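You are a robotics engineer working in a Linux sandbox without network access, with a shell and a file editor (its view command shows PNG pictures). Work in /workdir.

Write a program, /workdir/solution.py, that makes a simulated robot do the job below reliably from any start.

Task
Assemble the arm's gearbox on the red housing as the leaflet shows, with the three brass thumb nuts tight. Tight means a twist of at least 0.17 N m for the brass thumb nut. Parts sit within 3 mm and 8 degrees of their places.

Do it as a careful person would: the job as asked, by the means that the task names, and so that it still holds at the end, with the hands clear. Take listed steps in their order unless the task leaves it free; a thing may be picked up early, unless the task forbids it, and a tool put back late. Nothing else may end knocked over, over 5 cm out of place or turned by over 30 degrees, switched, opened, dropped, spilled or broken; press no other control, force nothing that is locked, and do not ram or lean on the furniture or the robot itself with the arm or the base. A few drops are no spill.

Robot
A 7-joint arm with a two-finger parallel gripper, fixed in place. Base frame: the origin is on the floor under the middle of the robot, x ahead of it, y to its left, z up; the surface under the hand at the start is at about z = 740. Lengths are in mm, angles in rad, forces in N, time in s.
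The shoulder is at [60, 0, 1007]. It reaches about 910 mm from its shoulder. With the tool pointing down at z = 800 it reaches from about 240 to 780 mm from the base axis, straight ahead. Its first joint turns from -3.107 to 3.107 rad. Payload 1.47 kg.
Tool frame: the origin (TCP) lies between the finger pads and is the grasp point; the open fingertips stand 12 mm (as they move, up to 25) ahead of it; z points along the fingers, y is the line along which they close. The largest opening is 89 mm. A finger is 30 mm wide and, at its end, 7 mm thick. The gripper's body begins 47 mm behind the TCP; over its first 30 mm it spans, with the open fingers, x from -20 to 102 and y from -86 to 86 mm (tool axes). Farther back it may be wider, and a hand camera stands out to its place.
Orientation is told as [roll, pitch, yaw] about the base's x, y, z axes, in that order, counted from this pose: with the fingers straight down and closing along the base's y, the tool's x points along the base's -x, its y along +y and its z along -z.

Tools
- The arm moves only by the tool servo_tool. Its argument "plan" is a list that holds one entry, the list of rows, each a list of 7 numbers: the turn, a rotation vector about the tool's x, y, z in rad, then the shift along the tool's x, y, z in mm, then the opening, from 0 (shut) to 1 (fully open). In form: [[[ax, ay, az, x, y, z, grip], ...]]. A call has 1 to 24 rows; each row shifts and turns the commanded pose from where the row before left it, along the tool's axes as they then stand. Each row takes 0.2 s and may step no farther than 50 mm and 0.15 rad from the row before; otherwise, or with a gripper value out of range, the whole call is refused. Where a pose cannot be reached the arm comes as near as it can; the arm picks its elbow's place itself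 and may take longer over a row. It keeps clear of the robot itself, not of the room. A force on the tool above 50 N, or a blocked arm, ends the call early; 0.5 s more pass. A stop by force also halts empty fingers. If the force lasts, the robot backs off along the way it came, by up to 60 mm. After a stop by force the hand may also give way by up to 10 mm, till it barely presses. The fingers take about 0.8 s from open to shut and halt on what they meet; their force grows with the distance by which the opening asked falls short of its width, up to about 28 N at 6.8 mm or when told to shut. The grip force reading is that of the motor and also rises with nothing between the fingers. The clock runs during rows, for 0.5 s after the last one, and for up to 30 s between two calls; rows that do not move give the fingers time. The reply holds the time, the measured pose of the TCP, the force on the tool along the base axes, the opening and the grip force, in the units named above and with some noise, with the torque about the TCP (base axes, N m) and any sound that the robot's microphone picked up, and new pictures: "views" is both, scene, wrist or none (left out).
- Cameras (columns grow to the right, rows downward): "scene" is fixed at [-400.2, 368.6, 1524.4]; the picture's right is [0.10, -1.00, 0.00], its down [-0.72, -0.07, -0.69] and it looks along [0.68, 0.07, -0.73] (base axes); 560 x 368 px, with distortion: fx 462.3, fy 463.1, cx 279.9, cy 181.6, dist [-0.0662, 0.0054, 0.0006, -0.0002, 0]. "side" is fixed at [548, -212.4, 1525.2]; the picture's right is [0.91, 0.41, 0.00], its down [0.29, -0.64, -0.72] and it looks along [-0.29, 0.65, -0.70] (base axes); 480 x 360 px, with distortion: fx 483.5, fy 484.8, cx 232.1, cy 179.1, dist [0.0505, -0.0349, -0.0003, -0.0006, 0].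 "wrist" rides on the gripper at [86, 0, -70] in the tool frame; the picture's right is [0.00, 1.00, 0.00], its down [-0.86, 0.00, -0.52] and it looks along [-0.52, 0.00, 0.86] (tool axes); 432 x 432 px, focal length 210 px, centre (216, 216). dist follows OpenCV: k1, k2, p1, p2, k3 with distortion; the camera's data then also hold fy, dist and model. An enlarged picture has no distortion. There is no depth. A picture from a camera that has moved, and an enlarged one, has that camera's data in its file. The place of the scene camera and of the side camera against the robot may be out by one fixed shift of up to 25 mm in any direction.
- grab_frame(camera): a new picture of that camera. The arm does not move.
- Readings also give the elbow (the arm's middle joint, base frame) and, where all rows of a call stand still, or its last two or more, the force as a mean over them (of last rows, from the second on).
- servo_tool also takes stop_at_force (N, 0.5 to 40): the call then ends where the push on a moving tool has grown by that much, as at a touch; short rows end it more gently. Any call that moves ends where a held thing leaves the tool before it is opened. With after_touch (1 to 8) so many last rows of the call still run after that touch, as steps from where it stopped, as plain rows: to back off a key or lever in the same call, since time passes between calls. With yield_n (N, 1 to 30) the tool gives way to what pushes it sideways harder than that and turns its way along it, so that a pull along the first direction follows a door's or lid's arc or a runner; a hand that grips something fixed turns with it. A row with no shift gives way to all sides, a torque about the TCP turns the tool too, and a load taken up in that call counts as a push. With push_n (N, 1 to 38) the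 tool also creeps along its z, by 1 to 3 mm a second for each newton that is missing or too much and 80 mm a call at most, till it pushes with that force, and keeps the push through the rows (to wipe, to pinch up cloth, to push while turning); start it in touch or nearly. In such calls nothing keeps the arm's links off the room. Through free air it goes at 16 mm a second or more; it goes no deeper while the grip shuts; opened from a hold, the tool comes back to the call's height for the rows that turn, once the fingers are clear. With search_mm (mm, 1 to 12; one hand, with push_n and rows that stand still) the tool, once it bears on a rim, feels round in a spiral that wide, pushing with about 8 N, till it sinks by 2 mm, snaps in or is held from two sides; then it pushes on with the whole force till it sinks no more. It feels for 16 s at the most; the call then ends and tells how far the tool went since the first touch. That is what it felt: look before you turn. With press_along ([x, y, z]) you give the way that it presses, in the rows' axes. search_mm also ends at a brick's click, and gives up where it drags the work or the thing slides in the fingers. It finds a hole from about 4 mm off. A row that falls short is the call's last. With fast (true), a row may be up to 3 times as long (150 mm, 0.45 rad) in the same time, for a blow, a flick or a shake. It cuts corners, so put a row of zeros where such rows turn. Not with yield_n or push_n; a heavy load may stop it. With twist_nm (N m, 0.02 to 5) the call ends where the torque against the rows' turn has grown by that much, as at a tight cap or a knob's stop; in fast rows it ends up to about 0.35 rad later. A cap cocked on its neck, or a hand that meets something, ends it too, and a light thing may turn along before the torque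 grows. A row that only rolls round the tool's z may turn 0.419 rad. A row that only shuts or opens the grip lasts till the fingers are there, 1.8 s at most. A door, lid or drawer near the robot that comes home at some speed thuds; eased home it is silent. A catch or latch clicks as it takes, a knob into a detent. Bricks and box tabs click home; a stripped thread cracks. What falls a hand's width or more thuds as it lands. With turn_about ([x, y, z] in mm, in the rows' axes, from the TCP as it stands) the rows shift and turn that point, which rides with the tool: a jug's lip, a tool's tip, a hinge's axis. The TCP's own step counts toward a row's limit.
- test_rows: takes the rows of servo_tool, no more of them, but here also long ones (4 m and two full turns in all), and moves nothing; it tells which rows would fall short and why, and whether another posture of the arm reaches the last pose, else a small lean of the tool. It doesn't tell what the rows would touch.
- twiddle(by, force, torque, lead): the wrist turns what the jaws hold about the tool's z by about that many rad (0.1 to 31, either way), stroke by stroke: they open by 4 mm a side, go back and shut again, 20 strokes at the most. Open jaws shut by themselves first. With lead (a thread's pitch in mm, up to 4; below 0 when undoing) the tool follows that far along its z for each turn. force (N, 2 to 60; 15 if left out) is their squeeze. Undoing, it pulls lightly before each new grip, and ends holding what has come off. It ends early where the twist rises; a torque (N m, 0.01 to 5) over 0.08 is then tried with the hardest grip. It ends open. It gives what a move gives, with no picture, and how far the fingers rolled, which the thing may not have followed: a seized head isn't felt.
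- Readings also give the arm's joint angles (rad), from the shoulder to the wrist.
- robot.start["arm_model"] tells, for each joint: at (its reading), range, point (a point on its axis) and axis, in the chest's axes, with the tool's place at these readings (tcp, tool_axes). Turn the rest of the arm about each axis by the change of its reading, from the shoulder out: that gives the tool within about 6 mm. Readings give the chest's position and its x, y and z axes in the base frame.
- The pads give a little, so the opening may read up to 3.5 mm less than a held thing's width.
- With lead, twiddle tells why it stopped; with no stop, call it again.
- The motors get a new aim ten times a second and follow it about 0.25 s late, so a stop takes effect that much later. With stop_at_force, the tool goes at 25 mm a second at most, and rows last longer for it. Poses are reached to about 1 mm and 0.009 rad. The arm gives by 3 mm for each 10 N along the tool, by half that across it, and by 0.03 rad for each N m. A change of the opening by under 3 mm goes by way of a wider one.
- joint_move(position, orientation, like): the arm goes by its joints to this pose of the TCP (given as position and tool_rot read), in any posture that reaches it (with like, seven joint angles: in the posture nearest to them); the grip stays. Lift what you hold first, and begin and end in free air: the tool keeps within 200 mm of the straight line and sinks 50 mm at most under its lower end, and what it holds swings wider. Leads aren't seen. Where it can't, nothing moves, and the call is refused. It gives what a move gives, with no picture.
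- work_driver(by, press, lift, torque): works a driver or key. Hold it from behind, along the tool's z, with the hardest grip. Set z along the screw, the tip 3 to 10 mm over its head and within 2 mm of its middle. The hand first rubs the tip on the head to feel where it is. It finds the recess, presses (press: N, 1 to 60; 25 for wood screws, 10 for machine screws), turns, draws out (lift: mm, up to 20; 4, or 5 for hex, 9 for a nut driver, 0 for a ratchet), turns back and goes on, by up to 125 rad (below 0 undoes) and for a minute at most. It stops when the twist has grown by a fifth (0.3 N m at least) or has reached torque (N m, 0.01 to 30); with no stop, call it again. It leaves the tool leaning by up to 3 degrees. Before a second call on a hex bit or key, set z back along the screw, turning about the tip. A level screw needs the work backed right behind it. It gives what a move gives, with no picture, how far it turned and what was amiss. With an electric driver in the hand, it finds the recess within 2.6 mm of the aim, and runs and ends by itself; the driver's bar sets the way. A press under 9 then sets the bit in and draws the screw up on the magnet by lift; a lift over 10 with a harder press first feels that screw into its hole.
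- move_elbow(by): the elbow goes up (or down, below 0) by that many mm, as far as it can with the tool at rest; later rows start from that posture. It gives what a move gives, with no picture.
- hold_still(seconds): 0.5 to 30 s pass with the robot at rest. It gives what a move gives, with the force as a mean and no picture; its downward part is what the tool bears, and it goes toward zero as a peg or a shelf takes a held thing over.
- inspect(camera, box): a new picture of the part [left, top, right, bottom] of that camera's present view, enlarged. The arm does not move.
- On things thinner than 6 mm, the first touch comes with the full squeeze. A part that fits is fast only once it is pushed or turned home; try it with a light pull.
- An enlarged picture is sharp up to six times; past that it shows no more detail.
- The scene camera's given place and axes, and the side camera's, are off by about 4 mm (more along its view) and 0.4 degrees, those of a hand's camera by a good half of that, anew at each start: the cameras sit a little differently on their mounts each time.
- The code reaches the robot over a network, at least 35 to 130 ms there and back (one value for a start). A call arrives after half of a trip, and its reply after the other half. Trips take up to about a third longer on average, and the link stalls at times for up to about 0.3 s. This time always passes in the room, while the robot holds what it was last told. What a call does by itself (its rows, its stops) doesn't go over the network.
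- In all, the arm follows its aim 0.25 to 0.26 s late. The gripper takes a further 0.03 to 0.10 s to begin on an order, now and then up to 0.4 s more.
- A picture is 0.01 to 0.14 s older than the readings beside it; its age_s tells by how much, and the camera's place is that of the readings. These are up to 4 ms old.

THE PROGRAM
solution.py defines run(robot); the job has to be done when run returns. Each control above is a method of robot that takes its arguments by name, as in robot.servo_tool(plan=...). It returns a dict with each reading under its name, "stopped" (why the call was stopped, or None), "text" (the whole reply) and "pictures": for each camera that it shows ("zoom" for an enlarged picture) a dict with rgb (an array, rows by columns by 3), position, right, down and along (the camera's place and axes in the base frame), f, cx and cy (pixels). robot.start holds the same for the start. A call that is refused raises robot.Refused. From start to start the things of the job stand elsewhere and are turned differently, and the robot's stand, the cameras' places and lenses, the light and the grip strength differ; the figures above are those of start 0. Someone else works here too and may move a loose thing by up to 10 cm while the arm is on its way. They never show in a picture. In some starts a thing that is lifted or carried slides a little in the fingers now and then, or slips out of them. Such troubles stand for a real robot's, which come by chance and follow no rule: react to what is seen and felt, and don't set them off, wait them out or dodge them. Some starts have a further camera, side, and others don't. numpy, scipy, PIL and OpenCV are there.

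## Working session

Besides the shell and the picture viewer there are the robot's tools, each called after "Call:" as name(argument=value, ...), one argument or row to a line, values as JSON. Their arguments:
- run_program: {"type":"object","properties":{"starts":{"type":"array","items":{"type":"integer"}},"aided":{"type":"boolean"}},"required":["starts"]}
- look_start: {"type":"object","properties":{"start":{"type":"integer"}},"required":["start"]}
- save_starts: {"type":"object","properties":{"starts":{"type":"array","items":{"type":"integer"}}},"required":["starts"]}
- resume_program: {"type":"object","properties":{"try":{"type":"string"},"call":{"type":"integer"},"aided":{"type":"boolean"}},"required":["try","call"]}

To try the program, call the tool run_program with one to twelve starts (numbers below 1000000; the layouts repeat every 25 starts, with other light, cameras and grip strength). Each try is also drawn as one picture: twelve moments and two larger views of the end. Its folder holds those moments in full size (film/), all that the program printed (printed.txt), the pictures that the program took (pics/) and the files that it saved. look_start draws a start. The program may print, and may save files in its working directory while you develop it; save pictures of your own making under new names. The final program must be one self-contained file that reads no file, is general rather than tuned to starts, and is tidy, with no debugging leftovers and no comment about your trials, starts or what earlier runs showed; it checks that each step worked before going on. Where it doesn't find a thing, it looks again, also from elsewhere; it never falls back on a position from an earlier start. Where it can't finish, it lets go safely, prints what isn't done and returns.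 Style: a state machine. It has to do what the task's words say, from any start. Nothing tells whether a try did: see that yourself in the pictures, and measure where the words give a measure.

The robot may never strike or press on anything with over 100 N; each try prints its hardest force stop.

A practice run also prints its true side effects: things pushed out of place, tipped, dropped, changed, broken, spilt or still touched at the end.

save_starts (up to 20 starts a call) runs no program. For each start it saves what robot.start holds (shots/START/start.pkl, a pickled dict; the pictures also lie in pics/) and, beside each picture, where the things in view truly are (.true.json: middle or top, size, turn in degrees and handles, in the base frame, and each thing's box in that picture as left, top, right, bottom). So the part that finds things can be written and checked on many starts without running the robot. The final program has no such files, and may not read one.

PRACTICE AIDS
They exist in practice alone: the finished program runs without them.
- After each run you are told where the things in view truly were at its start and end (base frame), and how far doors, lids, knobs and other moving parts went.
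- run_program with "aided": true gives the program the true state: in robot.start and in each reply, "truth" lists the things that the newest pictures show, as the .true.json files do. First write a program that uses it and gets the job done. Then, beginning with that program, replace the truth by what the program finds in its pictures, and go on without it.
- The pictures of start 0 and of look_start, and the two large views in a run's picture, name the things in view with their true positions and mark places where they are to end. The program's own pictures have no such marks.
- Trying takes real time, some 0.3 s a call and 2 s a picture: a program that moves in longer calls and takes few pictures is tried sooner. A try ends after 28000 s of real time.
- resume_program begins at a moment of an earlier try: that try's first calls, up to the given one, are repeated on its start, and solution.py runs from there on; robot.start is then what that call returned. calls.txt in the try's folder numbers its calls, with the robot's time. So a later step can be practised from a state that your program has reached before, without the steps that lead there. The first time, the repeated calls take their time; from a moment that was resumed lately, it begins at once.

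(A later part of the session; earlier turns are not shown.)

```bash
cd /workdir/dev && cat s2b_parts.py s2c_fallen.py
```

```text
# ---------------------------------------------------------------- the parts

def hoop(radius, z, middle=(0.0, 0.0)):
    return ring(radius, z, int(np.clip(4 * radius, 24, 90)), middle)


def outline(xy, z):
    """Points and normals of a closed level curve."""
    along = np.roll(xy, -1, axis=0) - np.roll(xy, 1, axis=0)
    return at_height(xy, z), at_height(along[:, ::-1] * [1, -1] / length(along)[:, None], 0.0)


def d_hole():
    points, normals = ring(4.7, 11.8, 48, (-ECCENTRICITY, 0.0))
    flat = points[:, 0] > 0.7
    points[flat, 0], normals[flat] = 0.7, (1, 0, 0)
    return points, normals


def disc_lobes():
    angles = np.arange(120) * TURN / 120
    return outline((38 + 3 * np.cos(6 * angles) - 0.25 * np.cos(12 * angles))[:, None] * unit(angles), 8.0)


def brassiness(colour):
    r, g, b = np.moveaxis(colour, -1, 0)
    yellow = np.clip(4 * (g - b) / (r + 20), 0, 1) * (r > g)
    return np.maximum(yellow, np.clip((np.minimum(r, g) - 170) / 30, 0, 1))


def blueness(colour):
    r, g, b = np.moveaxis(colour, -1, 0)
    return np.clip(0.5 + 6 * (b - np.maximum(r, g)) / (b + 15), 0, 1)


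def paleness(colour):
    return np.clip((greyness(colour) - 0.55) / 0.12, 0, 1) * np.clip(colour.min(axis=-1) / 40 - 1.5, 0, 1)


def dullness(colour):
    r, g, b = np.moveaxis(colour, -1, 0)
    return np.clip(2.5 - 10 * np.ptp(colour, axis=-1) / (g + 25), 0, 1) * (g - r < 0.15 * g + 2)


@dataclass(frozen=True, eq=False)
class Kind:
    """A kind of part. Heights count from its underside, angles from its marked direction."""
    name: str
    radius: float
    height: float
    waist: float          # the diameter that the fingers hold
    tips: float           # the height of the fingertips on it
    body: tuple           # (inner radius, outer radius, bottom, top) of the rings that it is made of
    circles: tuple        # (radius, height) of its clearest centred edges
    face: tuple           # (inner radius, outer radius, height) of an even face ...
    tint: object          # ... and the test for that face's colour
    marks: tuple = ()     # edges that tell its turn
    period: float = 0.0   # the turn after which it looks the same; 0 for a round part
    feet: float = 0.0     # how far out it stands on lobes or pins

    @property
    def rims(self):
        """(radius, height) of the corners of its outline."""
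        return [(outer, z) for _, outer, *ends in self.body for z in ends] + [(self.feet, 0.0)]

    @property
    def reversible(self):
        return len(self.body) == 1

    def holds(self, points, margin):
        """Whether points, in the part's axes, lie within a margin of its body or bore."""
        out, z = length(points[..., :2]), points[..., 2]
        return np.any([(out < outer + margin) & (z > bottom - margin) & (z < top + margin)
                       for _, outer, bottom, top in self.body], axis=0)

    def depth(self, axes):
        """How far it reaches below its centre, for each of these directions of its axis."""
        return np.max([radius * length(axes[..., :2]) - (z - self.height / 2) * axes[..., 2]
                       for radius, z in self.rims], axis=0)


SIXTHS = unit(np.arange(6) * TURN / 6)
CAM = Kind("cam", 10, 12, 20, 3, ((0, 10, 0, 12),), ((9.5, 11.8),), (6, 9, 12), brassiness, (d_hole(),), TURN)
BEARING = Kind("bearing", 15, 12, 30, 3, ((10.5, 15, 0, 12),), ((11.6, 12), (13.8, 12)), (12.2, 13.2, 12), blueness)
DISC = Kind("disc", 41, 18, 40, 9.5, ((15.5, 38, 0, 8), (15.5, 19.7, 8, 18)), ((15.5, 18),), (16, 22, 18), blueness,
            (disc_lobes(), *(hoop(6.2, 8, 27 * way) for way in SIXTHS)), TURN / 6, 41)
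ROLLER = Kind("roller", 8, 20, 16, 10, ((3.2, 8, 0, 20),), ((8, 19), (3.2, 19)), (4.5, 7, 20), paleness)
FLANGE = Kind("flange", 33, 48, 28, 30, ((0, 33, 16, 21), (5.3, 14, 21, 48)), ((32.5, 21), (5.3, 48)), (17, 31, 21),
              paleness, tuple(hoop(0.9, 21, 27 * way) for way in SIXTHS), TURN / 6, 30)
COVER = Kind("cover", 70, 17, 44, 6.5, ((39.7, 54, 0, 5), (15, 21.7, 0, 17)), ((54, 5), (39.7, 5), (21.5, 17), (15, 17)),
             (41, 52, 5), dullness, tuple(hoop(3.6, 5, STUD_CIRCLE * way) for way in SIXTHS[::2]), TURN / 3)
NUT = Kind("nut", 12, 14, 24, 4.5, ((3.6, 7, 0, 4.5), (3.6, 11.8, 4.5, 14)), ((11.35, 14), (3.9, 14)), (4.5, 10.5, 14),
           brassiness)
KINDS = (CAM, BEARING, DISC, ROLLER, FLANGE, COVER, NUT)


@dataclass(eq=False)
class Part:
    """A part, with the middle of its underside at `place`."""
    kind: Kind
    place: np.ndarray
    turn: float = 0.0
    quality: float = 0.0
    axis: tuple = (0.0, 0.0, 1.0)

    @property
    def axes(self):
        hinge = at_height(unit(bearing_of(np.array(self.axis)) + TURN / 4), 0.0)
        return Rotation.from_rotvec(self.tilt * hinge).as_matrix() @ about_z(self.turn)

    @property
    def tilt(self):
        return np.arccos(np.clip(self.axis[2], -1, 1))

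    @property
    def top(self):
        return self.place + self.kind.height * np.array(self.axis)

    @property
    def centre(self):
        return (self.place + self.top) / 2

    def placed(self, contours):
        """The points and normals of these edges where the part is."""
        points, normals = (np.concatenate(side) for side in zip(*contours))
        axes = self.axes
        return self.place + points @ axes.T, normals @ axes.T

    def hull(self):
        """Points all over the part's outside."""
        rings = [ring(radius, z, 8 + int(radius)) for rim, z in self.kind.rims
                 for radius in np.linspace(rim, 0, 2 + int(rim / 7))]
        if self.kind is COVER:
            rings += [ring(9, 0.0, 8, STUD_CIRCLE * way) for way in SIXTHS[::2]]
        return self.placed(rings)[0]


def edge_field(colour):
    """The direction of a plan's edges as a doubled angle, of size 1 where the edge is clear."""
    shade = np.log(colour + 25)
    field = (np.nan_to_num(np.gradient(shade, axis=1) + 1j * np.gradient(shade, axis=0)) ** 2).sum(axis=-1)
    return field / (np.abs(field) + 0.012)


def roundness(field, radius, step):
    """For every place of a plan, how well its edges follow a circle round it (up to 1)."""
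    line = np.arange(-np.ceil(radius / step) - 2, np.ceil(radius / step) + 3) * step
    offset = line + 1j * line[:, None]
    weight = np.exp(-0.5 * ((np.abs(offset) - radius) / (0.5 * step)) ** 2)
    kernel = weight / weight.sum() * np.exp(2j * np.angle(offset))
    return sum(cv2.filter2D(side(field).astype(np.float32), -1, side(kernel).astype(np.float32),
                            borderType=cv2.BORDER_CONSTANT) for side in (np.real, np.imag))


def spot_parts(view, kind, middle, half, level, step):
    """The likeliest places of a kind of part that stands on this level, the best first."""
    inner, outer, face = kind.face
    plans = {z: view.plan(middle, half + kind.radius, level + z, step) for z in {face, *(z for _, z in kind.circles)}}
    fields = {z: edge_field(plans[z][1]) for z in {z for _, z in kind.circles}}
    score = np.mean([roundness(fields[z], radius, step) for radius, z in kind.circles], axis=0)
    grid, colour = plans[face]
    score *= band_mean(kind.tint(colour), inner, outer, step) * (np.abs(grid - middle).max(axis=-1) < half)
    peaks = (score > 0.2) & (score == cv2.dilate(score, np.ones((int(12 / step),) * 2, np.uint8)))
    return [Part(kind, at_height(grid[peaks][k], level), 0.0, float(score[peaks][k]))
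            for k in np.argsort(-score[peaks])[:8]]


def find_turn(view, part, trials):
    """The one of these turns at which the part's marks show best."""
    edges = [Part(part.kind, part.place, turn).placed(part.kind.marks) for turn in trials]
    points, normals = (np.stack(side) for side in zip(*edges))
    return trials[contrast(view, points, normals, 0.8).mean(axis=1).argmax()]


def fit_edges(view, part, contours, reach, shown=None):
    """Shifts and turns the part till these edges lie on the picture's. Each edge may look a
    little wider or narrower than it is. The quality is the share of points that agree."""
    points, normals = part.placed(contours)
    group = np.repeat(np.eye(len(contours)), [len(c[0]) for c in contours], axis=0)
    shift, strength = view.edges(points, normals, reach)
    arm = points - part.place
    rates = np.c_[normals[:, :2], arm[:, 0] * normals[:, 1] - arm[:, 1] * normals[:, 0], group]
    wanted = np.ones(len(points), bool) if shown is None else shown(points)
    trust = wanted * strength / (strength + 0.2)
    pixel = length(part.place - view.eye) / view.focal[0]
    scatter = 0.2 + 0.25 * pixel
    prior = np.diag(np.r_[0.01, 0.01, 1.0, np.full(len(contours), 0.3)])
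    weight = trust
    for spread in scatter * np.array([4, 3, 2, 1.5, 1, 1, 1]):
        x = np.linalg.solve(rates.T @ (rates * weight[:, None]) + prior, rates.T @ (weight * shift))
        weight = trust / (1 + ((shift - rates @ x) / spread) ** 2) ** 2
    agree = (np.abs(shift - rates @ x) < 1.5 * scatter) & (np.abs(group @ x[3:]) < 0.8) & (strength > 0.08)
    return Part(part.kind, part.place + at_height(x[:2], 0.0), part.turn + x[2],
                float(agree[wanted].sum() / max(wanted.sum(), 1)))


def measure_part(view, part, shown=None, leeway=None):
    """The part's exact place and turn, from a guess that is good to about 2 mm.
    With `leeway`, its turn is known to that much."""
    kind = part.kind
    contours = [hoop(radius, z) for radius, z in kind.circles]
    part = fit_edges(view, part, contours, 1.1 if kind is BEARING else 2.0, shown)
    if kind.marks:
        span = kind.period / 2 if leeway is None else leeway
        part.turn = find_turn(view, part, part.turn + np.arange(-span, span, kind.period / 120))
        contours += kind.marks
    for reach in (1.1, 1.0):
        part = fit_edges(view, part, contours, reach, shown)
    return part


def find_part(view, kind, around, half, shown=None):
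    """The best fitting part of this kind near a place, on that place's level; or None."""
    spots = spot_parts(view, kind, around[:2], half, around[2], 0.5)[:3]
    parts = [(spot.quality, measure_part(view, spot, shown)) for spot in spots]
    parts = [(score * part.quality, part) for score, part in parts if part.quality > 0.55]
    return max(parts, key=lambda pair: pair[0])[1] if parts else None


def loose_parts(view, middle, half, housing):
    """All parts that stand on the table in a view."""
    parts = []
    for kind in KINDS:
        for spot in spot_parts(view, kind, middle, half, housing.table, 0.9):
            if spot.quality > 0.33 and not housing.hides(view.eye, spot.top):
                part = measure_part(view, spot)
                part.quality *= spot.quality
                parts.append(part)
    return [part for part in parts if part.quality > (0.3 if part.kind in (BEARING, COVER) else 0.45)]


def sift(parts):
    """Keeps one sighting of each place: a large part before a small one, else the clearest."""
    kept = []
    for part in sorted(parts, key=lambda part: (part.kind.radius < 30, -part.quality)):
        if all(length(part.place - other.place) > 0.75 * part.kind.radius + 0.9 * other.kind.radius
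               or other.kind is COVER and cover_gap(other, part.place) > 5 for other in kept):
            kept.append(part)
    return kept


def cover_gap(cover, point):
    """How far a point lies outside the cover's ring and lugs."""
    lugs = cover.place[:2] + STUD_CIRCLE * unit(cover.turn + np.arange(3) * TURN / 3)
    return min(length(point[:2] - cover.place[:2]) - 54, length(point[:2] - lugs).min() - 9)


# ---------------------------------------------------------------- parts that have fallen

def whiteness(colour):
    return paleness(colour) * np.clip(2 - 12 * greenness(colour), 0, 1) * np.clip(colour.max(axis=-1) / 220, 0, 1)


def stray_places(view, kind, middle, half, housing, known):
    """Places on the table or the housing where a view shows this kind's colour, other than on
    the known parts; the clearest first."""
    view = copy(view)
    view.image = view.image.copy()
    for part in known:
        if part.kind.tint is kind.tint:
            shape = cv2.convexHull(np.clip(view.pixels(part.hull()), -9999, 9999).round().astype(np.int32))
            cv2.fillConvexPoly(view.image, shape, (0, 0, 0))
    size, found = min(kind.radius, 54), []
    for level in np.array([housing.table, housing.top + 15]) + kind.height / 2:
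        grid, colour = view.plan(middle, half, level, 1.0)
        tint = whiteness(colour) if kind.tint is paleness or kind is BEARING else kind.tint(colour)
        score = band_mean(tint, 0, size, 1.0) - band_mean(tint, size + 6, size + 11, 1.0)
        peaks = (score > 0.15) & (score == cv2.dilate(score, np.ones((int(2 * size),) * 2, np.uint8)))
        for place, merit in zip(at_height(grid[peaks], level), score[peaks]):
            if level > housing.top:
                possible = length(place[:2] - housing.middle) < PLATE_RADIUS + 5
            else:
                possible = not housing.hides(view.eye, place)
            if possible:
                found.append((merit, place))
    return sorted(found, key=lambda pair: -pair[0])


def body_edges(kind):
    """A part's edges, in axes through its centre with the camera on their x side: the points,
    their stretches of edge, and which of them show at each 5 degrees between axis and camera."""
    points, stretches = [], []
    for inner, outer, bottom, top in kind.body:
        for radius, z in product((inner, outer) if inner else (outer,), (bottom, top)):
            circle, normals = ring(radius, z, 10 + int(radius))
            points.append(circle)
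            stretches.append(np.cross(UP, normals) * TURN * radius / len(circle))
        for side in (-outer, outer):
            points.append([(0, side, bottom + share * (top - bottom)) for share in (0.125, 0.375, 0.625, 0.875)])
            stretches.append([UP * (top - bottom) / 4] * 4)
    points, angles = np.concatenate(points), np.radians(np.arange(0, 181, 5))
    rays = np.stack([np.sin(angles), 0 * angles, np.cos(angles)], axis=-1)
    ways = points[:, None] + np.geomspace(0.5, 60, 30)[:, None] * rays[:, None, None]
    return points - kind.height / 2 * UP, np.concatenate(stretches), ~kind.holds(ways, -0.1).any(axis=-1)


def edge_view(view, kind, scale, blur):
    """A copy of the view whose channels hold the edges' doubled direction and the kind's tint,
    blurred by so many mm; `scale` is in pixels to the mm."""
    shade = cv2.GaussianBlur(np.log(view.image + 25), (0, 0), max(0.7, 0.2 * scale)) * scale
    field = ((np.gradient(shade, axis=1) + 1j * np.gradient(shade, axis=0)) ** 2).sum(axis=-1)
    field /= np.abs(field) + 0.03
    channels = np.dstack([field.real, field.imag, kind.tint(view.image)]).astype(np.float32)
    view = copy(view)
    view.image = cv2.GaussianBlur(channels, (0, 0), blur * scale)
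    view.image[..., :2] /= 0.6 * length(view.image[..., :2])[..., None] + 0.45 / (1 + 0.7 * blur)
    return view


def body_merit(views, kind, edges, centres, axes):
    """How well the edge views agree with a part at each of these centres and axes."""
    points, stretches, shown = edges
    inside = np.concatenate([ring((inner + outer) / 2, (bottom + top - kind.height) / 2, 8)[0]
                             for inner, outer, bottom, top in kind.body])
    merit = 0.0
    for view in views:
        rays = view.eye - centres
        across = normalised(np.cross(axes, rays))
        frames = np.stack([np.cross(across, axes), across, axes], axis=1)
        places = centres[:, None] + points @ frames
        runs = (view.pixels(places + stretches @ frames) - view.pixels(places)) @ [1, 1j]
        runs *= length(rays)[:, None] / view.focal[0]
        field = np.nan_to_num(view.colours(places))[..., :2] @ [1, 1j]
        agreement = -(field * np.conj(runs) ** 2).real / (np.abs(runs) + 1e-6) - 0.25 * np.abs(runs)
        angles = np.degrees(np.arccos(np.clip((normalised(rays) * axes).sum(axis=1), -1, 1)))
        merit += (agreement * shown[np.round(angles / 5).astype(int)]).sum(axis=1) / (TURN * kind.radius)
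        merit += 0.4 * np.nan_to_num(view.colours(centres[:, None] + inside @ frames))[..., 2].mean(axis=1)
    return merit / len(views)


def fit_body(views, kind, around, housing, others):
    """The pose of a part near a place, however it lies there: many guesses climb toward the
    edges of the views, which are blurred less and less."""
    def merit(centres, axes):
        lowest = centres[:, 2] - kind.depth(axes)
        crowding = sum(length(centres - other.centre) < 0.6 * (kind.waist + other.kind.waist) / 2
                       for other in others if other.kind.tint is kind.tint)
        sunk = np.maximum(0, floor - 1 - lowest)
        return body_merit(blurred, kind, edges, centres, axes) - 0.3 * sunk - crowding

    random, edges = np.random.default_rng(0), body_edges(kind)
    on_housing = around[2] > housing.top
    floor = housing.top - 8 if on_housing else housing.table
    axes = normalised(random.normal(size=(9000, 3)))
    axes[::3] = normalised(axes[::3] * [0.15, 0.15, 1])
    centres = around + random.normal(size=axes.shape) * (4 + 0.2 * kind.radius)
    centres[:, 2] = kind.depth(axes) + (
        housing.top + random.uniform(0, 42, len(axes)) if on_housing else housing.table)
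    for blur, count in ((2.5, 240), (1.6, 120), (1.0, 50), (0.6, 20), (0.3, 10)):
        blurred = [edge_view(view, kind, view.focal[0] / length(view.eye - around), blur) for view in views]
        kept = np.argsort(-merit(centres, axes))[:count]
        centres, axes = centres[kept], axes[kept]
        for _ in range(4):
            noise = random.normal(size=(2, count, 10, 3)) * random.uniform(0.2, 1, (count, 10, 1)) * blur
            noise[:, :, 0] = 0
            centres, axes = centres[:, None] + noise[0], normalised(axes[:, None] + noise[1] / kind.radius)
            axes[:, -1] *= -1
            merits = merit(centres.reshape(-1, 3), axes.reshape(-1, 3)).reshape(count, 10)
            best = np.arange(count), merits.argmax(axis=1)
            centres, axes, merits = centres[best], axes[best], merits[best]
    centre, axis = centres[merits.argmax()], axes[merits.argmax()]
    if kind.reversible and axis[2] < 0:
        axis = -axis
    return Part(kind, centre - kind.height / 2 * axis, 0.0, float(merits.max()), tuple(axis))
```

```bash
cd /workdir/dev && cat s3_plan.py
```

```text
# ---------------------------------------------------------------- where the hand may go

PAD_HALF_WIDTH = 15.5
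HEADINGS = np.arange(-56, 57) * 0.05
LEANS = (-0.65, -0.5, -0.35, -0.25, -0.15, 0.0, 0.15, 0.25, 0.35, 0.5, 0.65, 0.8, 0.95)


def camera_at(eye, heading, lean=0.0):
    """The pose that puts the hand camera at `eye`."""
    return Pose(eye - tool_axes(heading, lean) @ CAMERA_PLACE, heading, lean)


def overhead_pose(target, height):
    """A pose that shows the target clear of the fingers, from as nearly above it as the arm allows."""
    heading = azimuth(target)
    out = length(target[:2] - SHOULDER)
    for shift in sorted(range(-400, 401, 10), key=abs):
        eye = at_height(SHOULDER + (out + shift) * unit(heading), target[2] + height)
        for lean in np.clip(0.3 - np.arctan2(shift, height) + np.array([0.0, 0.15]), 0.0, 0.9):
            pose = camera_at(eye, heading, lean)
            if pose.reach_margin() > 0:
                return pose
    raise Setback("no pose shows that place")


def way_up(pose, floor):
    """Poses that lead from this one up to the level `floor`, drawn inward where the arm is short."""
    if pose.place[2] > floor - 2:
        return []
    top = pose.at(floor)
    if top.reach_margin() > 0 or length(pose.place[:2] - SHOULDER) < 500:
        return [top]
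    inward = at_height(-unit(azimuth(pose.place)), 0.0)
    return [pose.at(min(floor, pose.place[2] + 50)), top.shifted((2 - 1.1 * top.reach_margin()) * inward)]


def hand_points(narrow, wide):
    """Points all over the hand, in the tool's axes, while its opening stays between two widths."""
    inner, outer = narrow / 2, wide / 2
    tip = fingertip(narrow)
    fingers = [(-16, 16, inner, outer + 7, -15, tip, 4), (-8, 8, inner, outer + 14, -15, tip - 8, 4),
               (-14, 14, inner, outer + 16, -47, -15, 6), (-8, 8, inner, outer + 24, -47, -20, 6),
               (-8, 8, inner, outer + 52, -80, -28, 8)]
    body = [(-23, 33, 0, 54, -75, -46, 8), (-31, 36, 0, 54, -110, -75, 10), (-39, 39, 0, 54, -190, -110, 16),
            (-50, 50, 0, 50, -280, -190, 25), (-58, -30, 0, 24, -122, -79, 8),
            (74, 113, 0, 15, -101, -63, 8), (33, 80, 0, 7, -125, -86, 8)]
    clouds = []
    for *limits, spacing in fingers + body:
        lines = [np.linspace(a, b, 1 + int(np.ceil((b - a) / spacing))) for a, b in zip(limits[::2], limits[1::2])]
        grid = np.stack(np.meshgrid(*lines), axis=-1).reshape(-1, 3)
        clouds.append(grid[(grid == limits[::2]).sum(axis=1) + (grid == limits[1::2]).sum(axis=1) >= 2 - (spacing > 6) * (grid[:, 2] == limits[5])])
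    half = np.concatenate(clouds)
    return np.concatenate([half, half * [1, -1, 1]])


def part_columns(part):
    """Upright cylinders (x, y, radius, top) that hold the part."""
    kind, (x, y, z) = part.kind, part.place
    if part.tilt > 0.1:
        hull = part.hull()
        return [(*part.centre[:2], length((hull - part.centre)[:, :2]).max(), hull[:, 2].max())]
    hub = [(x, y, kind.waist / 2, z + kind.height)]
    if kind is COVER:
        lugs = part.place[:2] + STUD_CIRCLE * unit(part.turn + np.arange(3) * TURN / 3)
        return hub + [(x, y, 54, z + 5)] + [(*lug, 9, z + 5) for lug in lugs]
    return hub + [(x, y, kind.radius, z + kind.face[2])] * (kind is FLANGE) + [(x, y, kind.radius, z + 8)] * (kind is DISC)


class Room:
    """What the hand has to keep clear of: the table, the housing, the leaflet and the parts."""

    def __init__(self, housing, leaflet, parts):
        self.housing, self.leaflet = housing, leaflet
        top = housing.top
        corners = housing.middle + (FOOT_HALF_SIDE - 8) * np.sqrt(2) * unit(housing.angle + (np.arange(4) + 0.5) * TURN / 4)
        self.columns = np.array(
            [(*housing.middle, PLATE_RADIUS, top), (*housing.middle, 4, top + SHAFT_TOP)]
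            + [(*corner, 10, housing.table + 8) for corner in corners]
            + [(*pin, 3, top + PIN_TOP) for pin in housing.pins]
            + [(*stud, radius, top + z) for stud in housing.studs for radius, z in ((5.8, POST_TOP), (3, STUD_TOP))]
            + [column for part in parts for column in part_columns(part)])

    def clearance(self, pose, hand, focus):
        """The least gap between the hand and the room, when it works at the place `focus`."""
        points = pose.place + hand @ pose.axes.T
        columns = self.columns[length(self.columns[:, :2] - focus[:2]) < 230 + self.columns[:, 2]]
        gaps = [self.leaflet.gap(points).min() - 5, points[hand[:, 2] < -15, 2].min() - self.housing.table - 5]
        low = points[points[:, 2] < columns[:, 3].max(initial=0) + 15][:, None]
        beside = length(low[..., :2] - columns[:, :2]) - columns[:, 2]
        return min(*gaps, np.maximum(beside, low[..., 2] - columns[:, 3]).min(initial=15))

    def headroom(self, pose, load):
        """The lowest level of the TCP, over this pose's place, at which the load's points pass everything."""
        points = pose.place * [1, 1, 0] + load @ pose.axes.T
        columns = self.columns[length(self.columns[:, :2] - pose.place[:2]) < 200 + self.columns[:, 2]]
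        over = length(points[:, None, :2] - columns[:, :2]) < columns[:, 2] + 7
        level = max(pose.place[2], np.where(over, columns[:, 3] + 5 - points[:, 2:], 0).max(initial=0))
        while self.leaflet.gap(points + level * UP).min() < 4:
            level += 10
        return level

    def route(self, start, goal, load, cruise):
        """Poses that lead from start to goal at the level `cruise`, and higher only where they must."""
        span = length(goal.place[:2] - start.place[:2])
        shares = np.linspace(0, 1, 3 + int(max(span / 7, abs(goal.heading - start.heading) / 0.1)))
        turned = np.clip(shares * max(span, 1.0) / max(span - 130, 0.4 * span, 1.0), 0, 1)
        line = [Pose(at_height((start.place + s * (goal.place - start.place))[:2], cruise),
                     start.heading + t * (goal.heading - start.heading), start.lean) for s, t in zip(shares, turned)]
        needs = [self.headroom(pose, load) for pose in line]
        way, level = [], start.place[2]
        for k, pose in enumerate(line[:-1]):
            if needs[k + 1] > level + 0.5:
                way += [pose.at(level)] * (k > 0)
                level = max(needs[k:k + 9])
                way.append(pose.at(level))
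            elif turned[k] == 1 > turned[k - 1]:
                way.append(pose.at(level))
        return way + [goal.at(max(level, goal.place[2]))] + [goal] * bool(level > goal.place[2] + 0.5)

    def free_radius(self, place):
        return (length(self.columns[:, :2] - place[:2]) - self.columns[:, 2]).min()


@dataclass
class Grasp:
    pose: Pose
    width: float
    opening: float
    rest_lean: float = None   # the lean at which the part is set down, if it cannot be fitted as it is held


def within_reach(pose):
    return min(pose.reach_margin(), pose.shifted(50 * UP).reach_margin()) > 0


def plan_grasp(part, room):
    """The best way to grip an upright part squarely, on the tool's axis; or None."""
    kind = part.kind
    place = part.place + (kind.tips + fingertip(kind.waist)) * UP
    for opening in (kind.waist + 16, kind.waist + 9):
        hand = hand_points(kind.waist, opening)
        poses = [Pose(place, azimuth(place) + turn) for turn in HEADINGS[::2]]
        gaps = [(room.clearance(pose, hand, place), pose) for pose in poses if within_reach(pose)]
        merits = [(min(gap, 12) - 2 * abs(pose.heading - azimuth(place)), pose) for gap, pose in gaps if gap > 2.5]
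        if merits:
            return Grasp(max(merits, key=lambda pair: pair[0])[1], kind.waist, opening)
    return None


def fetch_options(part, table):
    """Every way to grip a part however it lies, with a cost for the tilt that it keeps when it
    is set down, for the drop that is left and for a short line of contact."""
    kind, axis, ahead = part.kind, np.array(part.axis), azimuth(part.place)
    turns = np.r_[HEADINGS[::4], wrap(bearing_of(axis) - ahead + np.array([0, np.pi]))]
    asides, depths = (grid.ravel() for grid in np.meshgrid(np.arange(-12, 13, 3.0), np.arange(-3, 13, 1.0)))
    for (_, radius, bottom, top), turn, lean in product(kind.body, turns, LEANS):
        axes = tool_axes(ahead + turn, lean)
        along, width = axis @ axes, 2 * radius
        upright_at = lean
        if abs(along[1]) < 0.13:
            upright_at = wrap(np.arctan2(along[0], -along[2]) - 0.25, np.pi if kind.reversible else TURN) + 0.25
        elif kind.radius <= 15 and radius > 0.9 * kind.radius:
            width = 2 * kind.depth(along[[0, 2, 1]])
        else:
            continue
        if width > 78:
            continue
        middles = np.c_[asides, 0 * asides, fingertip(width) - depths]
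        line = middles[:, None] + np.linspace(-0.5, 0.5, 20)[:, None] * (top - bottom) * along
        contact = (top - bottom) * ((np.abs(line[..., 0]) < PAD_HALF_WIDTH - 1.5)
                                    & (line[..., 2] < fingertip(width) - 1.5)).mean(axis=1)
        places = part.place + (bottom + top) / 2 * axis - middles @ axes.T
        rest_lean = np.clip(upright_at, -0.6, 1.1)
        rest_axes = tool_axes(0.0, rest_lean)
        centres = middles + (kind.height - bottom - top) / 2 * along
        drops = centres @ rest_axes[2] - kind.depth(rest_axes @ along) + pad_drop(width, rest_lean) + 1.5
        tilt = abs(upright_at - rest_lean) if abs(along[1]) < 0.13 else part.tilt + 0.3
        costs = (10 * tilt + 0.4 * np.maximum(drops, 0) + 0.6 * np.maximum(0, 9 - contact) + 0.1 * np.maximum(0, 5 - depths)
                 + 1.5 * abs(lean) + 0.3 * abs(turn) + 0.05 * np.abs(asides) + 0.05 * abs(width - kind.waist))
        for k in np.flatnonzero((contact > 3) & (places[:, 2] - pad_drop(width, lean) > table + 1.5)):
            yield costs[k], Pose(places[k], ahead + turn, lean), width, rest_lean


def pad_drop(width, lean):
    """How far the pads' lowest corner hangs under the TCP."""
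    return fingertip(width) * np.cos(lean) + PAD_HALF_WIDTH * abs(np.sin(lean))


def plan_fetch(part, room):
    """The best way to grip a part that has to be set down on the mat first; or None."""
    hands, best, least = {}, None, np.inf
    for cost, pose, width, rest_lean in sorted(fetch_options(part, room.housing.table), key=lambda option: option[0]):
        if cost >= least:
            break
        for spare in (13, 7) if within_reach(pose) else ():
            sizes = round(width), min(FULL_OPENING, round(width) + spare)
            if sizes not in hands:
                hands[sizes] = hand_points(*sizes)
            gap = room.clearance(pose, hands[sizes], part.place)
            total = cost + 0.25 * max(0, 7 - gap) + 0.15 * (13 - spare)
            if gap > 1.5 and total < least and not fouls(part, pose, hands[sizes], width):
                best, least = Grasp(pose, width, sizes[1], rest_lean), total
    return best


def fouls(part, pose, hand, width):
    """Whether the hand, on its way down to a pose, meets the part elsewhere than between the pads."""
    if part.kind.reversible:
        return False
    points = pose.place + hand[np.abs(hand[:, 1]) > width / 2 + 2.5] @ pose.axes.T
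    pads = pose.place + hand @ pose.axes.T
    way = np.concatenate([points + rise * UP for rise in (-1, 6, 12, 20, 30)])
    return (part.kind.holds((way - part.place) @ part.axes, 1.0).any()
            or part.kind.holds((pads - part.place) @ part.axes, -1.0).any())


def plan_rest(held, load, start, lean, room, outward):
    """A pose with this lean that sets the held part down on a free place of the mat, where it
    can be gripped squarely; or None. `load` holds the part's points in the tool's axes."""
    housing, kind = room.housing, held.kind
    hand = hand_points(kind.waist, kind.waist + 16)
    places = [at_height(housing.middle, housing.table) + about_z(outward) @ [a, b, 0]
              for a in range(-110, 71, 20) for b in range(-260, 261, 20)]
    places = [place for place in places if length(place[:2] - housing.middle) > 125
              and 320 < length(place[:2] - SHOULDER) < 640]
    turns = np.array([-1.8, -1.5, -1.2, 1.2, 1.5, 1.8]) if lean > 0.9 else HEADINGS[::4]
    rise = max(-(load @ tool_axes(0.0, lean)[2]).min(), pad_drop(kind.waist, lean) + 1.5)
    for margin in (40, 22, 10):
        roomy = [place for place in places if room.free_radius(place) > kind.radius + margin]
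        for place in sorted(roomy, key=lambda place: length(place - start.place))[:40]:
            for heading in sorted(azimuth(place) + turns, key=lambda heading: abs(heading - start.heading)):
                pose = Pose(place - tool_axes(heading, lean) @ held.centre, heading, lean).at(housing.table + rise)
                arriving = pose._replace(lean=start.lean).shifted(15 * UP)
                if all(within_reach(p) and room.clearance(p, hand, place) > 4 for p in (pose, arriving)):
                    if plan_grasp(Part(kind, place), room):
                        return pose
                    break
    return None
```

```bash
cd /workdir/dev && cat s4_job.py
```

```text
# ---------------------------------------------------------------- the job

@dataclass(eq=False)
class Step:
    """A part to be fitted. Heights are those of its underside over the red plate."""
    kind: Kind
    number: int
    entry: float   # where it first meets what it goes onto
    seat: float    # where it rests in the end


STEPS = (Step(CAM, 0, SHAFT_TOP, 0.0), Step(BEARING, 0, 12.0, 0.0), Step(DISC, 0, 12.0, 0.0),
         *(Step(ROLLER, k, PIN_TOP, 0.0) for k in range(7)),
         Step(FLANGE, 0, 9.0, 2.0), Step(COVER, 0, STUD_TOP, POST_TOP),
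         *(Step(NUT, k, 34.0, POST_TOP + 5) for k in range(3)))
CARRY_HEIGHT = 26.0
NUT_TORQUE, NUT_PITCH = 0.25, 1.0
STATES_PER_STEP = 120


class Job:
    """The state machine. Each state is a method that returns the next state."""

    def __init__(self, robot):
        self.arm = Arm(robot)
        self.mount = np.zeros(6)
        self.housing = self.leaflet = None
        self.outward = self.flat = 0.0   # the directions across the mat and of the shaft's flat
        self.todo = list(STEPS)
        self.loose = []      # the parts that are known to lie about
        self.fitted = []     # the parts in their seats
        self.part = None     # the part being worked on, where it was last
        self.held = None     # that part in the tool's axes, while it is in the fingers
        self.rest_lean = 0.0
        self.goal = None     # the pose that brings the held part to its seat
        self.lookouts, self.leads, self.tried = [], [], []   # of a search for a lost part
        self.visits, self.regripped, self.twisted = 0, False, False   # of the present step

    def run(self):
        state = self.find_housing
        try:
            while state:
                state = self.advance(state)
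        except GiveUp as reason:
            self.let_go()
            print(f"Not done, as {reason}: " + ", ".join(step.kind.name for step in self.todo))

    def advance(self, state):
        self.visits += 1
        if self.visits > STATES_PER_STEP:
            raise GiveUp("a step failed again and again")
        try:
            return state()
        except (Setback, self.arm.robot.Refused) as trouble:
            print(f"{self.part.kind.name if self.part else 'start'}: {trouble}")
            return self.recover

    # ---- helpers

    @property
    def step(self):
        return self.todo[0]

    @property
    def others(self):
        return [part for part in self.loose if part is not self.part] + self.fitted

    @property
    def room(self):
        return Room(self.housing, self.leaflet, self.others)

    @property
    def floor(self):
        """The level at which the empty hand passes over everything."""
        return self.housing.top + 85

    def stands(self, part):
        """Whether a part stands upright on the table."""
        return part.tilt < 0.15 and part.place[2] < self.housing.table + 3

    def missing(self, kind):
        """Whether fewer parts of a kind are known to lie about than are still to be fitted."""
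        return sum(part.kind is kind for part in self.loose) < sum(step.kind is kind for step in self.todo)

    def seat_of(self, step):
        """The part of this step as it is to sit."""
        housing, kind = self.housing, step.kind
        place, turn = housing.middle, 0.0
        if kind is CAM:
            place, turn = housing.middle + ECCENTRICITY * unit(self.flat), self.flat
        elif kind in (BEARING, DISC):
            place = self.fitted[0].place[:2]
            turn = housing.angle - wrap(bearing_of(place - housing.middle) - housing.angle) / 6 + TURN / 12
        elif kind is ROLLER:
            place = housing.pins[step.number]
        elif kind is FLANGE:
            turn = self.fitted[2].turn
        elif kind is COVER:
            turn = housing.angle + STUD_ANGLES[0]
        else:
            place = housing.studs[step.number]
        return Part(kind, at_height(place, housing.top + step.seat), turn)

    def in_world(self, held):
        place, axes = self.arm.place, self.arm.axes
        return Part(held.kind, place + axes @ held.place, held.turn + bearing_of(axes[:, 0]), 0.0, axes @ held.axis)

    def load(self):
        """Points all over the held part, in the tool's axes."""
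        return (self.in_world(self.held).hull() - self.arm.place) @ self.arm.axes

    def height(self):
        """Of the held part's underside over the red plate."""
        return self.in_world(self.held).place[2] - self.housing.top

    def travel(self, goal):
        """Takes the empty hand to a pose, by a way that passes over the gearbox."""
        arm = self.arm
        way_down = way_up(goal, self.floor)[::-1] + [goal]
        arm.move(*way_up(arm.pose, self.floor), way_down[0])
        arm.tidy_elbow()
        if way_down[1:]:
            arm.move(*way_down[1:])

    def convey(self, goal):
        """Carries the held part to a pose, slowly and no higher than it has to go."""
        arm, load = self.arm, self.load()
        cruise = self.housing.table + CARRY_HEIGHT - (load @ arm.axes[2]).min()
        load = np.concatenate([load, hand_points(arm.width, arm.width)])
        arm.move(*self.room.route(arm.pose, goal, load, cruise), step=25)

    def snap(self, target=None, half=None):
        """A picture of the hand camera: all of it, or enlarged round a target."""
        arm = self.arm
        if target is None:
            picture = arm.call("grab_frame", camera="wrist")["pictures"]["wrist"]
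        else:
            eye, axes = camera_pose(arm.place, arm.axes, self.mount)
            corners = (target + ring(half, 0.0, 16)[0] - eye) @ axes
            pixels = CAMERA_SIZE / 2 + CAMERA_FOCAL * corners[:, :2] / np.maximum(corners[:, 2:], 1.0)
            side = int(np.clip(np.ptp(pixels, axis=0).max(), 72, CAMERA_SIZE))
            left, top = np.clip((pixels.min(axis=0) + pixels.max(axis=0) - side) / 2, 0, CAMERA_SIZE - side)
            box = [int(left), int(top), int(left) + side, int(top) + side]
            picture = arm.call("inspect", camera="wrist", box=box)["pictures"]["zoom"]
        return View(picture, arm.place, arm.axes).mounted(self.mount)

    def look_down(self, kind, place):
        """A close picture of a place from nearly straight above."""
        eye = at_height(place[:2], max(self.housing.table + 232, place[2] + 170))
        heading = azimuth(place)
        away = place[:2] - self.housing.middle
        if PLATE_RADIUS < length(away) < 95 + kind.radius:
            eye[:2] += 25 * away / length(away)
        eye[:2] += max(0.0, kind.radius - 35) * unit(heading)
        pose = camera_at(eye, heading)
        self.travel(pose if pose.reach_margin() > 0 else overhead_pose(place, 240))
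        return self.snap(place + kind.face[2] * UP, kind.radius + 14)

    def look_wide(self, place):
        """A picture of the table round a place."""
        spot = at_height(place[:2], self.housing.table)
        self.travel(overhead_pose(spot, 290))
        return self.snap(spot, 150)

    def look_round(self, kind, place):
        """Close pictures of a place from up to four sides."""
        housing, hand = self.housing, hand_points(0, FULL_OPENING)
        poses = []
        for turn, out in product(np.arange(-2.4, 2.5, 0.4), (-80, 0, 45, 90, 140)):
            heading = azimuth(place) + turn
            eye = at_height(place[:2] + out * unit(heading), housing.top + 185)
            pose = camera_at(eye, heading, 0.45 * (out < 0))
            seen = place[2] > housing.top or not housing.hides(eye, place)
            if seen and pose.reach_margin() > 0 and self.leaflet.gap(pose.place + hand @ pose.axes.T).min() > 15:
                poses.append((eye, pose))
        chosen = sorted(poses, key=lambda pair: length(pair[0] - place) + abs(pair[1].heading - azimuth(place)))[:1]
        for _ in range(3 * len(chosen)):
            chosen.append(max(poses, key=lambda pair: min(length(pair[0] - eye) for eye, _ in chosen)
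                              - 2 * length(pair[0] - place) - 8 * abs(pair[1].heading - azimuth(place))))
        views = []
        for pose in sorted((pose for _, pose in chosen), key=lambda pose: pose.heading) or [overhead_pose(place, 240)]:
            self.travel(pose)
            views.append(self.snap(place, 1.2 * kind.radius + 25))
        return views

    def clear_of_fingers(self, view):
        """A test for the points that the fingers do not hide from the hand camera."""
        width = self.arm.width

        def shown(points):
            shares = np.linspace(0, 0.6, 25)[:, None, None]
            x, y, z = np.moveaxis((points + shares * (view.eye - points) - view.tool_place) @ view.tool_axes, -1, 0)
            return ~((np.abs(x) < 17) & (z < 26) & (np.abs(np.abs(y) - width / 2 - 8) < 9)).any(axis=0)
        return shown

    def survey_places(self):
        spots = [(-100, -290), (100, -290), (100, -100), (100, 100), (100, 290), (-100, 290), (-100, 100), (-100, -100)]
        return list(self.housing.middle + np.array(spots) @ about_z(self.outward)[:2, :2].T)

    # ---- states: finding things

    def find_housing(self):
        arm = self.arm
        views = [View(picture) for picture in arm.robot.start["pictures"].values()]
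        guesses = sorted((spot_plate(view, SHOULDER + [200, 0], 750) for view in views), key=lambda g: -g[1])
        places = [place for place, score in guesses if score > 0.2]
        places += [SHOULDER + 520 * unit(angle) for angle in (0.5, 0.0, 1.0, -0.5, 1.5, -1.0, -1.5)]
        for place in places:
            for _ in range(2):
                arm.move(overhead_pose(at_height(place, TABLE_GUESS), 400))
                view = self.snap()
                seen, score = spot_plate(view, place, 400)
                if score < 0.4:
                    break
                if score > 0.7 and length(seen - place) < 80:
                    self.housing = Housing(seen, TABLE_GUESS + PLATE_HEIGHT)
                    self.outward = mat_direction(view, self.housing)
                    return self.measure_housing
                place = seen
        raise GiveUp("the red housing was not found")

    def measure_housing(self):
        arm, middle = self.arm, at_height(self.housing.middle, self.housing.top)
        views = []
        for turn, lean, back, height in ((0.0, 0.3, 0, 190), (1.0, 0.0, 70, 170), (2.0, -0.15, 70, 170),
                                         (0.7, 0.0, 10, 250), (-0.8, 0.3, -20, 180), (-2.0, 0.0, 50, 165),
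                                         (-1.0, 0.0, 0, 165)):
            heading = azimuth(middle) + turn
            pose = camera_at(middle + at_height(back * unit(heading), height), heading, lean)
            if pose.reach_margin() > 0:
                arm.move(pose)
                views.append(self.snap(middle, 85))
        self.housing, self.mount = calibrate(views, self.housing)
        shaft = at_height(self.housing.middle, self.housing.top + SHAFT_TOP)
        self.flat, _ = shaft_flat(self.snap(shaft, 10), self.housing)
        return self.measure_leaflet

    def measure_leaflet(self):
        self.travel(overhead_pose(at_height(self.housing.middle + 130 * unit(self.outward), self.housing.table), 420))
        self.leaflet = find_leaflet(self.snap(), self.housing, self.outward)
        return self.survey

    def survey(self):
        self.loose = sift([part for place in self.survey_places()
                           for part in loose_parts(self.look_wide(place), place, 170, self.housing)])
        return self.choose

    def choose(self):
        """Takes up the next step with a fallen part if there is one, else with the nearest."""
        if not self.todo:
            return self.park
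        seat = self.seat_of(self.step)
        parts = [part for part in self.loose if part.kind is seat.kind]
        if not parts:
            self.part = seat
            return self.begin_search
        self.part = min(parts, key=lambda part: (self.stands(part), length(part.place - seat.place)
                                                 - 200 * min(part.quality, 0.7)))
        return self.locate if self.stands(self.part) else self.begin_search

    def locate(self):
        guess = self.part
        self.arm.set_opening(guess.kind.waist + 16)
        part = find_part(self.look_down(guess.kind, guess.place), guess.kind, guess.place, 8)
        if part is None:
            raise Setback("it is not where it was")
        self.loose[self.loose.index(guess)] = self.part = part
        return self.grip

    # ---- states: fitting a part

    def reach_for(self, grasp):
        """Brings the open fingers down round the part, unless the last picture on the way shows that it has moved."""
        arm, part = self.arm, self.part
        if abs(arm.width - grasp.opening) > 3:
            arm.set_opening(grasp.opening)
        tips = grasp.pose.place[2] - pad_drop(grasp.width, grasp.pose.lean)
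        self.travel(grasp.pose.shifted((part.hull()[:, 2].max() + 20 - tips) * UP))
        if self.stands(part):
            view = self.snap(part.top, part.kind.radius + 14)
            seen = measure_part(view, part, self.clear_of_fingers(view), 0.1)
            print("hover", part.kind.name, seen.place - part.place, seen.quality)
            if not self.housing.hides(view.eye, part.top) and (seen.quality < 0.4 or length(seen.place - part.place) > 1.5):
                return False
        if arm.feel(grasp.pose, 8) and length(arm.place - grasp.pose.place) > 2.5:
            raise Setback("the fingers met something on the way down")
        return True

    def grip(self):
        arm, part, kind, room = self.arm, self.part, self.part.kind, self.room
        grasp = self.stands(part) and plan_grasp(part, room) or plan_fetch(part, room)
        print("grasp", grasp)
        if grasp is None:
            return self.make_room
        if not self.reach_for(grasp):
            return self.locate
        arm.shut()
        if not -5 < arm.width - grasp.width < 2.5 and (self.stands(part) or arm.width < 10):
            arm.set_opening(grasp.opening)
            raise Setback("the fingers did not close on it")
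        self.loose.remove(part)
        axes = arm.axes
        place = (part.place - arm.place) @ axes - [0, (part.centre - arm.place) @ axes[:, 1], 0]
        self.held = Part(kind, place, part.turn - bearing_of(axes[:, 0]), 0.0, np.array(part.axis) @ axes)
        self.rest_lean = grasp.rest_lean or 0.0
        away = at_height(part.centre[:2] - self.housing.middle, 0.0)
        slide = normalised(away) * max(0.0, PLATE_RADIUS + kind.radius + 9 - length(away)) * (part.place[2] < self.housing.top - 25)
        arm.move(*[arm.pose.shifted(4 * UP)] * bool(slide.any()), arm.pose.shifted(CARRY_HEIGHT * UP + slide), step=15)
        return self.carry if grasp.rest_lean is None and kind is self.step.kind else self.set_down

    def make_room(self):
        """Turns to the nearest neighbour of a part that the hand cannot get at."""
        gaps = {other: length(other.place - self.part.centre) - other.kind.radius - self.part.kind.radius
                for other in self.loose if other is not self.part and self.stands(other)}
        if min(gaps.values(), default=np.inf) > 70:
            raise GiveUp(f"the hand cannot get at the {self.part.kind.name}")
        self.part = min(gaps, key=gaps.get)
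        return self.locate

    def set_down(self):
        """Sets the held part on a free place of the mat, turned toward upright."""
        arm, held = self.arm, self.held
        goal = plan_rest(held, self.load(), arm.pose, self.rest_lean, self.room, self.outward)
        print("rest", goal)
        if goal is None:
            raise GiveUp("the mat has no free place")
        turned = abs(goal.lean - arm.pose.lean) > 0.1
        above = goal.shifted((15 + turned * min(held.kind.radius, 40)) * UP)
        self.convey(above._replace(lean=arm.pose.lean))
        if turned:
            arm.move(above)
        arm.feel(goal.shifted(-3 * UP), 4, step=2)
        self.part = self.in_world(held)
        arm.set_opening(arm.width + 14)
        arm.move(arm.pose.shifted(-25 * arm.axes[:, 2]), step=15)
        if turned or not self.stands(self.part):
            return self.begin_search
        self.part = Part(held.kind, at_height(self.part.place[:2], self.housing.table), self.part.turn, 1.0)
        self.loose.append(self.part)
        return self.choose

    def carry(self):
        arm, held, seat = self.arm, self.held, self.seat_of(self.step)
        ahead, now = azimuth(seat.place), arm.pose.heading
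        turns = HEADINGS
        if held.kind.period:
            turns = wrap(seat.turn - held.turn - ahead + np.arange(0, TURN - 0.1, held.kind.period))
        poses = [Pose(seat.place - tool_axes(ahead + turn) @ held.place, ahead + turn) for turn in turns]
        room, hand = self.room, hand_points(held.kind.waist, held.kind.waist + 8)
        room.columns = room.columns[room.columns[:, 3] > seat.place[2] + held.kind.tips]
        self.goal = max(poses, key=lambda pose: min(room.clearance(pose, hand, seat.place), 5)
                        - 0.3 * abs(pose.heading - ahead) - 0.2 * abs(pose.heading - now))
        self.convey(self.goal.at(self.room.headroom(self.goal, self.load())))
        return self.check_hold

    def check_hold(self):
        """Makes up for a turn of the part in the fingers, and grips it anew if it has slid."""
        arm, kind, guess = self.arm, self.held.kind, self.in_world(self.held)
        view = self.snap(guess.top, kind.radius + 10)
        seen = measure_part(view, guess, self.clear_of_fingers(view), 0.3)
        turn = seen.turn - guess.turn
        print("held", (seen.place - guess.place) @ arm.axes, np.degrees(turn).round(1), round(seen.quality, 2), arm.width)
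        if (seen.quality < 0.4 or length(seen.place - guess.place) > 1.8) and not self.regripped:
            self.regripped = True
            raise Setback("it has slid in the fingers")
        if kind.marks and seen.quality > 0.55 and abs(turn) > (0.07 if kind is CAM else 0.012):
            self.held.turn += turn
            heading = self.goal.heading - turn
            self.goal = Pose(self.seat_of(self.step).place - tool_axes(heading) @ self.held.place, heading)
            arm.move(self.goal.at(arm.pose.place[2]))
        return self.insert

    def insert(self):
        arm, step = self.arm, self.step
        depth = 2 + (step.entry if step.kind is NUT else step.seat)
        touched = arm.feel(self.goal.shifted(-3 * UP), 10, step=3)
        print("insert", step.kind.name, touched, round(self.height(), 1), arm.force, (arm.place - self.goal.place)[:2])
        for _ in range(2):
            if self.height() > depth:
                arm.press(15, search_mm=4)
                print("search", round(self.height(), 1), arm.force)
        if self.height() > depth:
            raise Setback("it does not go in")
        self.part = self.seat_of(step)
        return self.tighten if step.kind is NUT else self.release

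    def tighten(self):
        arm = self.arm
        arm.holding = 0.0
        for _ in range(5):
            reply = arm.call("twiddle", by=31, force=20, torque=NUT_TORQUE, lead=NUT_PITCH)
            print("twiddle", arm.place[2] - self.housing.top, reply["stopped"], reply.get("fingers rolled"))
            arm.resync()
            arm.grip = arm.width / FULL_OPENING
            if reply["stopped"]:
                break
        self.twisted = "torque asked for" in (reply["stopped"] or "")
        return self.release

    def release(self):
        self.arm.set_opening(self.part.kind.waist + 8)
        self.arm.move(self.arm.pose._replace(lean=0.0).at(self.floor + 5), step=20)
        return self.check_height

    def check_height(self):
        """Seen at a slant, a part that sits too high seems to stand beside its seat."""
        seat = self.seat_of(self.step)
        view = self.snap(seat.top, seat.kind.radius + 14)
        seen = find_part(view, seat.kind, seat.place, 8, self.clear_of_fingers(view))
        print("seated", seen and ((seen.place - seat.place) @ self.arm.axes, round(seen.quality, 2)))
        if seen is None or length(seen.place - seat.place) > (2.4 if seat.kind in (DISC, COVER) else 1.7):
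            raise Setback("it does not seem to be in its seat")
        if seat.kind is NUT and not self.twisted:
            raise Setback("it is not tight yet")
        return self.check_turn

    def check_turn(self):
        seat = self.seat_of(self.step)
        kind = seat.kind
        if kind.marks:
            seen = measure_part(self.look_down(kind, seat.place), seat)
            turn = wrap(seen.turn - seat.turn, kind.period)
            print("above", seen.place - seat.place, np.degrees(turn).round(1), round(seen.quality, 2))
            if seen.quality > 0.5:
                seat = self.part = seen
            if seen.quality > 0.5 and abs(turn) > {CAM: 0.3, DISC: 0.07}.get(kind, 0.11):
                print(f"{kind.name}: it sits turned")
                self.loose.append(seen)
                return self.grip
        self.fitted.append(seat)
        self.todo.pop(0)
        self.visits, self.regripped, self.twisted = 0, False, False
        return self.choose

    def park(self):
        self.arm.move(self.arm.pose.at(self.floor + 100))

    # ---- states: getting over a setback

    def recover(self):
        arm = self.arm
        arm.call("hold_still", seconds=1.0)
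        arm.resync()
        if self.part is None:
            return self.find_housing
        if arm.grip == 0 and arm.width > 5:
            arm.holding = arm.width
            return self.set_down
        if arm.grip == 0:
            self.part = self.in_world(self.held)
        return self.begin_search

    def begin_search(self):
        """Lists the places to look at: where the part was last, round the housing if that was near, then everywhere."""
        arm, housing, last = self.arm, self.housing, self.part.centre[:2]
        self.loose = [part for part in self.loose if part is not self.part]
        near = [housing.middle + 115 * unit(self.outward + turn) for turn in np.arange(4) * TURN / 4]
        places = near * bool(length(last - housing.middle) < 160) + self.survey_places() * self.missing(self.part.kind)
        self.lookouts = [last] + sorted(places, key=lambda place: length(place - last))
        self.tried = []
        if arm.pose.place[2] < self.floor - 2:
            arm.move(*way_up(arm.pose, self.floor))
        arm.set_opening(FULL_OPENING)
        return self.search

    def search(self):
        kind, housing = self.part.kind, self.housing
        if not self.lookouts and self.missing(kind):
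            raise GiveUp(f"the {kind.name} was not found")
        if not self.lookouts:
            return self.choose
        place = self.lookouts.pop(0)
        view = self.look_wide(place)
        known = self.others
        new = [part for part in sift(loose_parts(view, place, 170, housing))
               if all(length(part.place - other.place) > 6 for other in known)]
        self.loose += [part for part in new if part.kind is not kind and part.quality > 0.55
                       and any(step.kind is part.kind for step in self.todo)]
        strays = stray_places(view, kind, place, 170, housing, known)
        print("search", place, [(p.kind.name, p.place, round(p.quality, 2)) for p in new], [(round(m, 2), p) for m, p in strays[:4]])
        self.leads = [part.centre for part in new if part.kind is kind] + [p for m, p in strays[:2] if m > 0.25]
        if not self.tried and length(place - housing.middle) < PLATE_RADIUS and self.part.place[2] > housing.top - 5:
            self.leads.append(at_height(place, housing.top + 15 + kind.height / 2))
        return self.examine

    def examine(self):
        """Looks closely at the next lead, and sees how the part lies if it is there."""
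        kind = self.part.kind
        self.leads = [lead for lead in self.leads if all(length(lead - old) > 12 for old in self.tried)]
        if not self.leads:
            return self.search
        lead = self.leads.pop(0)
        self.tried.append(lead)
        part = fit_body(self.look_round(kind, lead), kind, lead, self.housing, self.others)
        print("examine", lead, part.centre, np.array(part.axis), round(part.quality, 2))
        if part.quality < 0.9:
            return self.examine
        self.part = part
        for step in self.todo:
            if step.kind is kind is self.step.kind and part.tilt < 0.12:
                off = part.place - self.seat_of(step).place
                if length(off[:2]) < 2.5 and off[2] < (9 if kind is NUT else 2):
                    self.todo.insert(0, self.todo.pop(self.todo.index(step)))
                    return self.take_hold_of_nut if kind is NUT and not (self.twisted and off[2] < 2) else self.check_turn
        if self.stands(part):
            self.part = Part(kind, at_height(part.centre[:2], self.housing.table), 0.0, 1.0)
        self.loose.append(self.part)
        return self.locate if self.stands(part) else self.grip

    def take_hold_of_nut(self):
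        """Brings the fingers round a nut that sits on its stud."""
        self.part = Part(NUT, at_height(self.seat_of(self.step).place[:2], self.part.place[2]))
        grasp = plan_grasp(self.part, self.room)
        if grasp is None:
            raise GiveUp("the hand cannot get at the nut")
        self.reach_for(grasp)
        return self.tighten

    def let_go(self):
        """Lowers what is held till it bears on something, opens the fingers and lifts the hand clear."""
        arm = self.arm
        try:
            if arm.holding:
                arm.feel(arm.pose.at(self.housing.table + 15), 4)
                arm.set_opening(arm.width + 14)
            if self.housing:
                arm.move(*way_up(arm.pose, self.floor + 40), step=20)
        except (Setback, arm.robot.Refused):
            arm.set_opening(arm.width + 14)


def run(robot):
    Job(robot).run()
```

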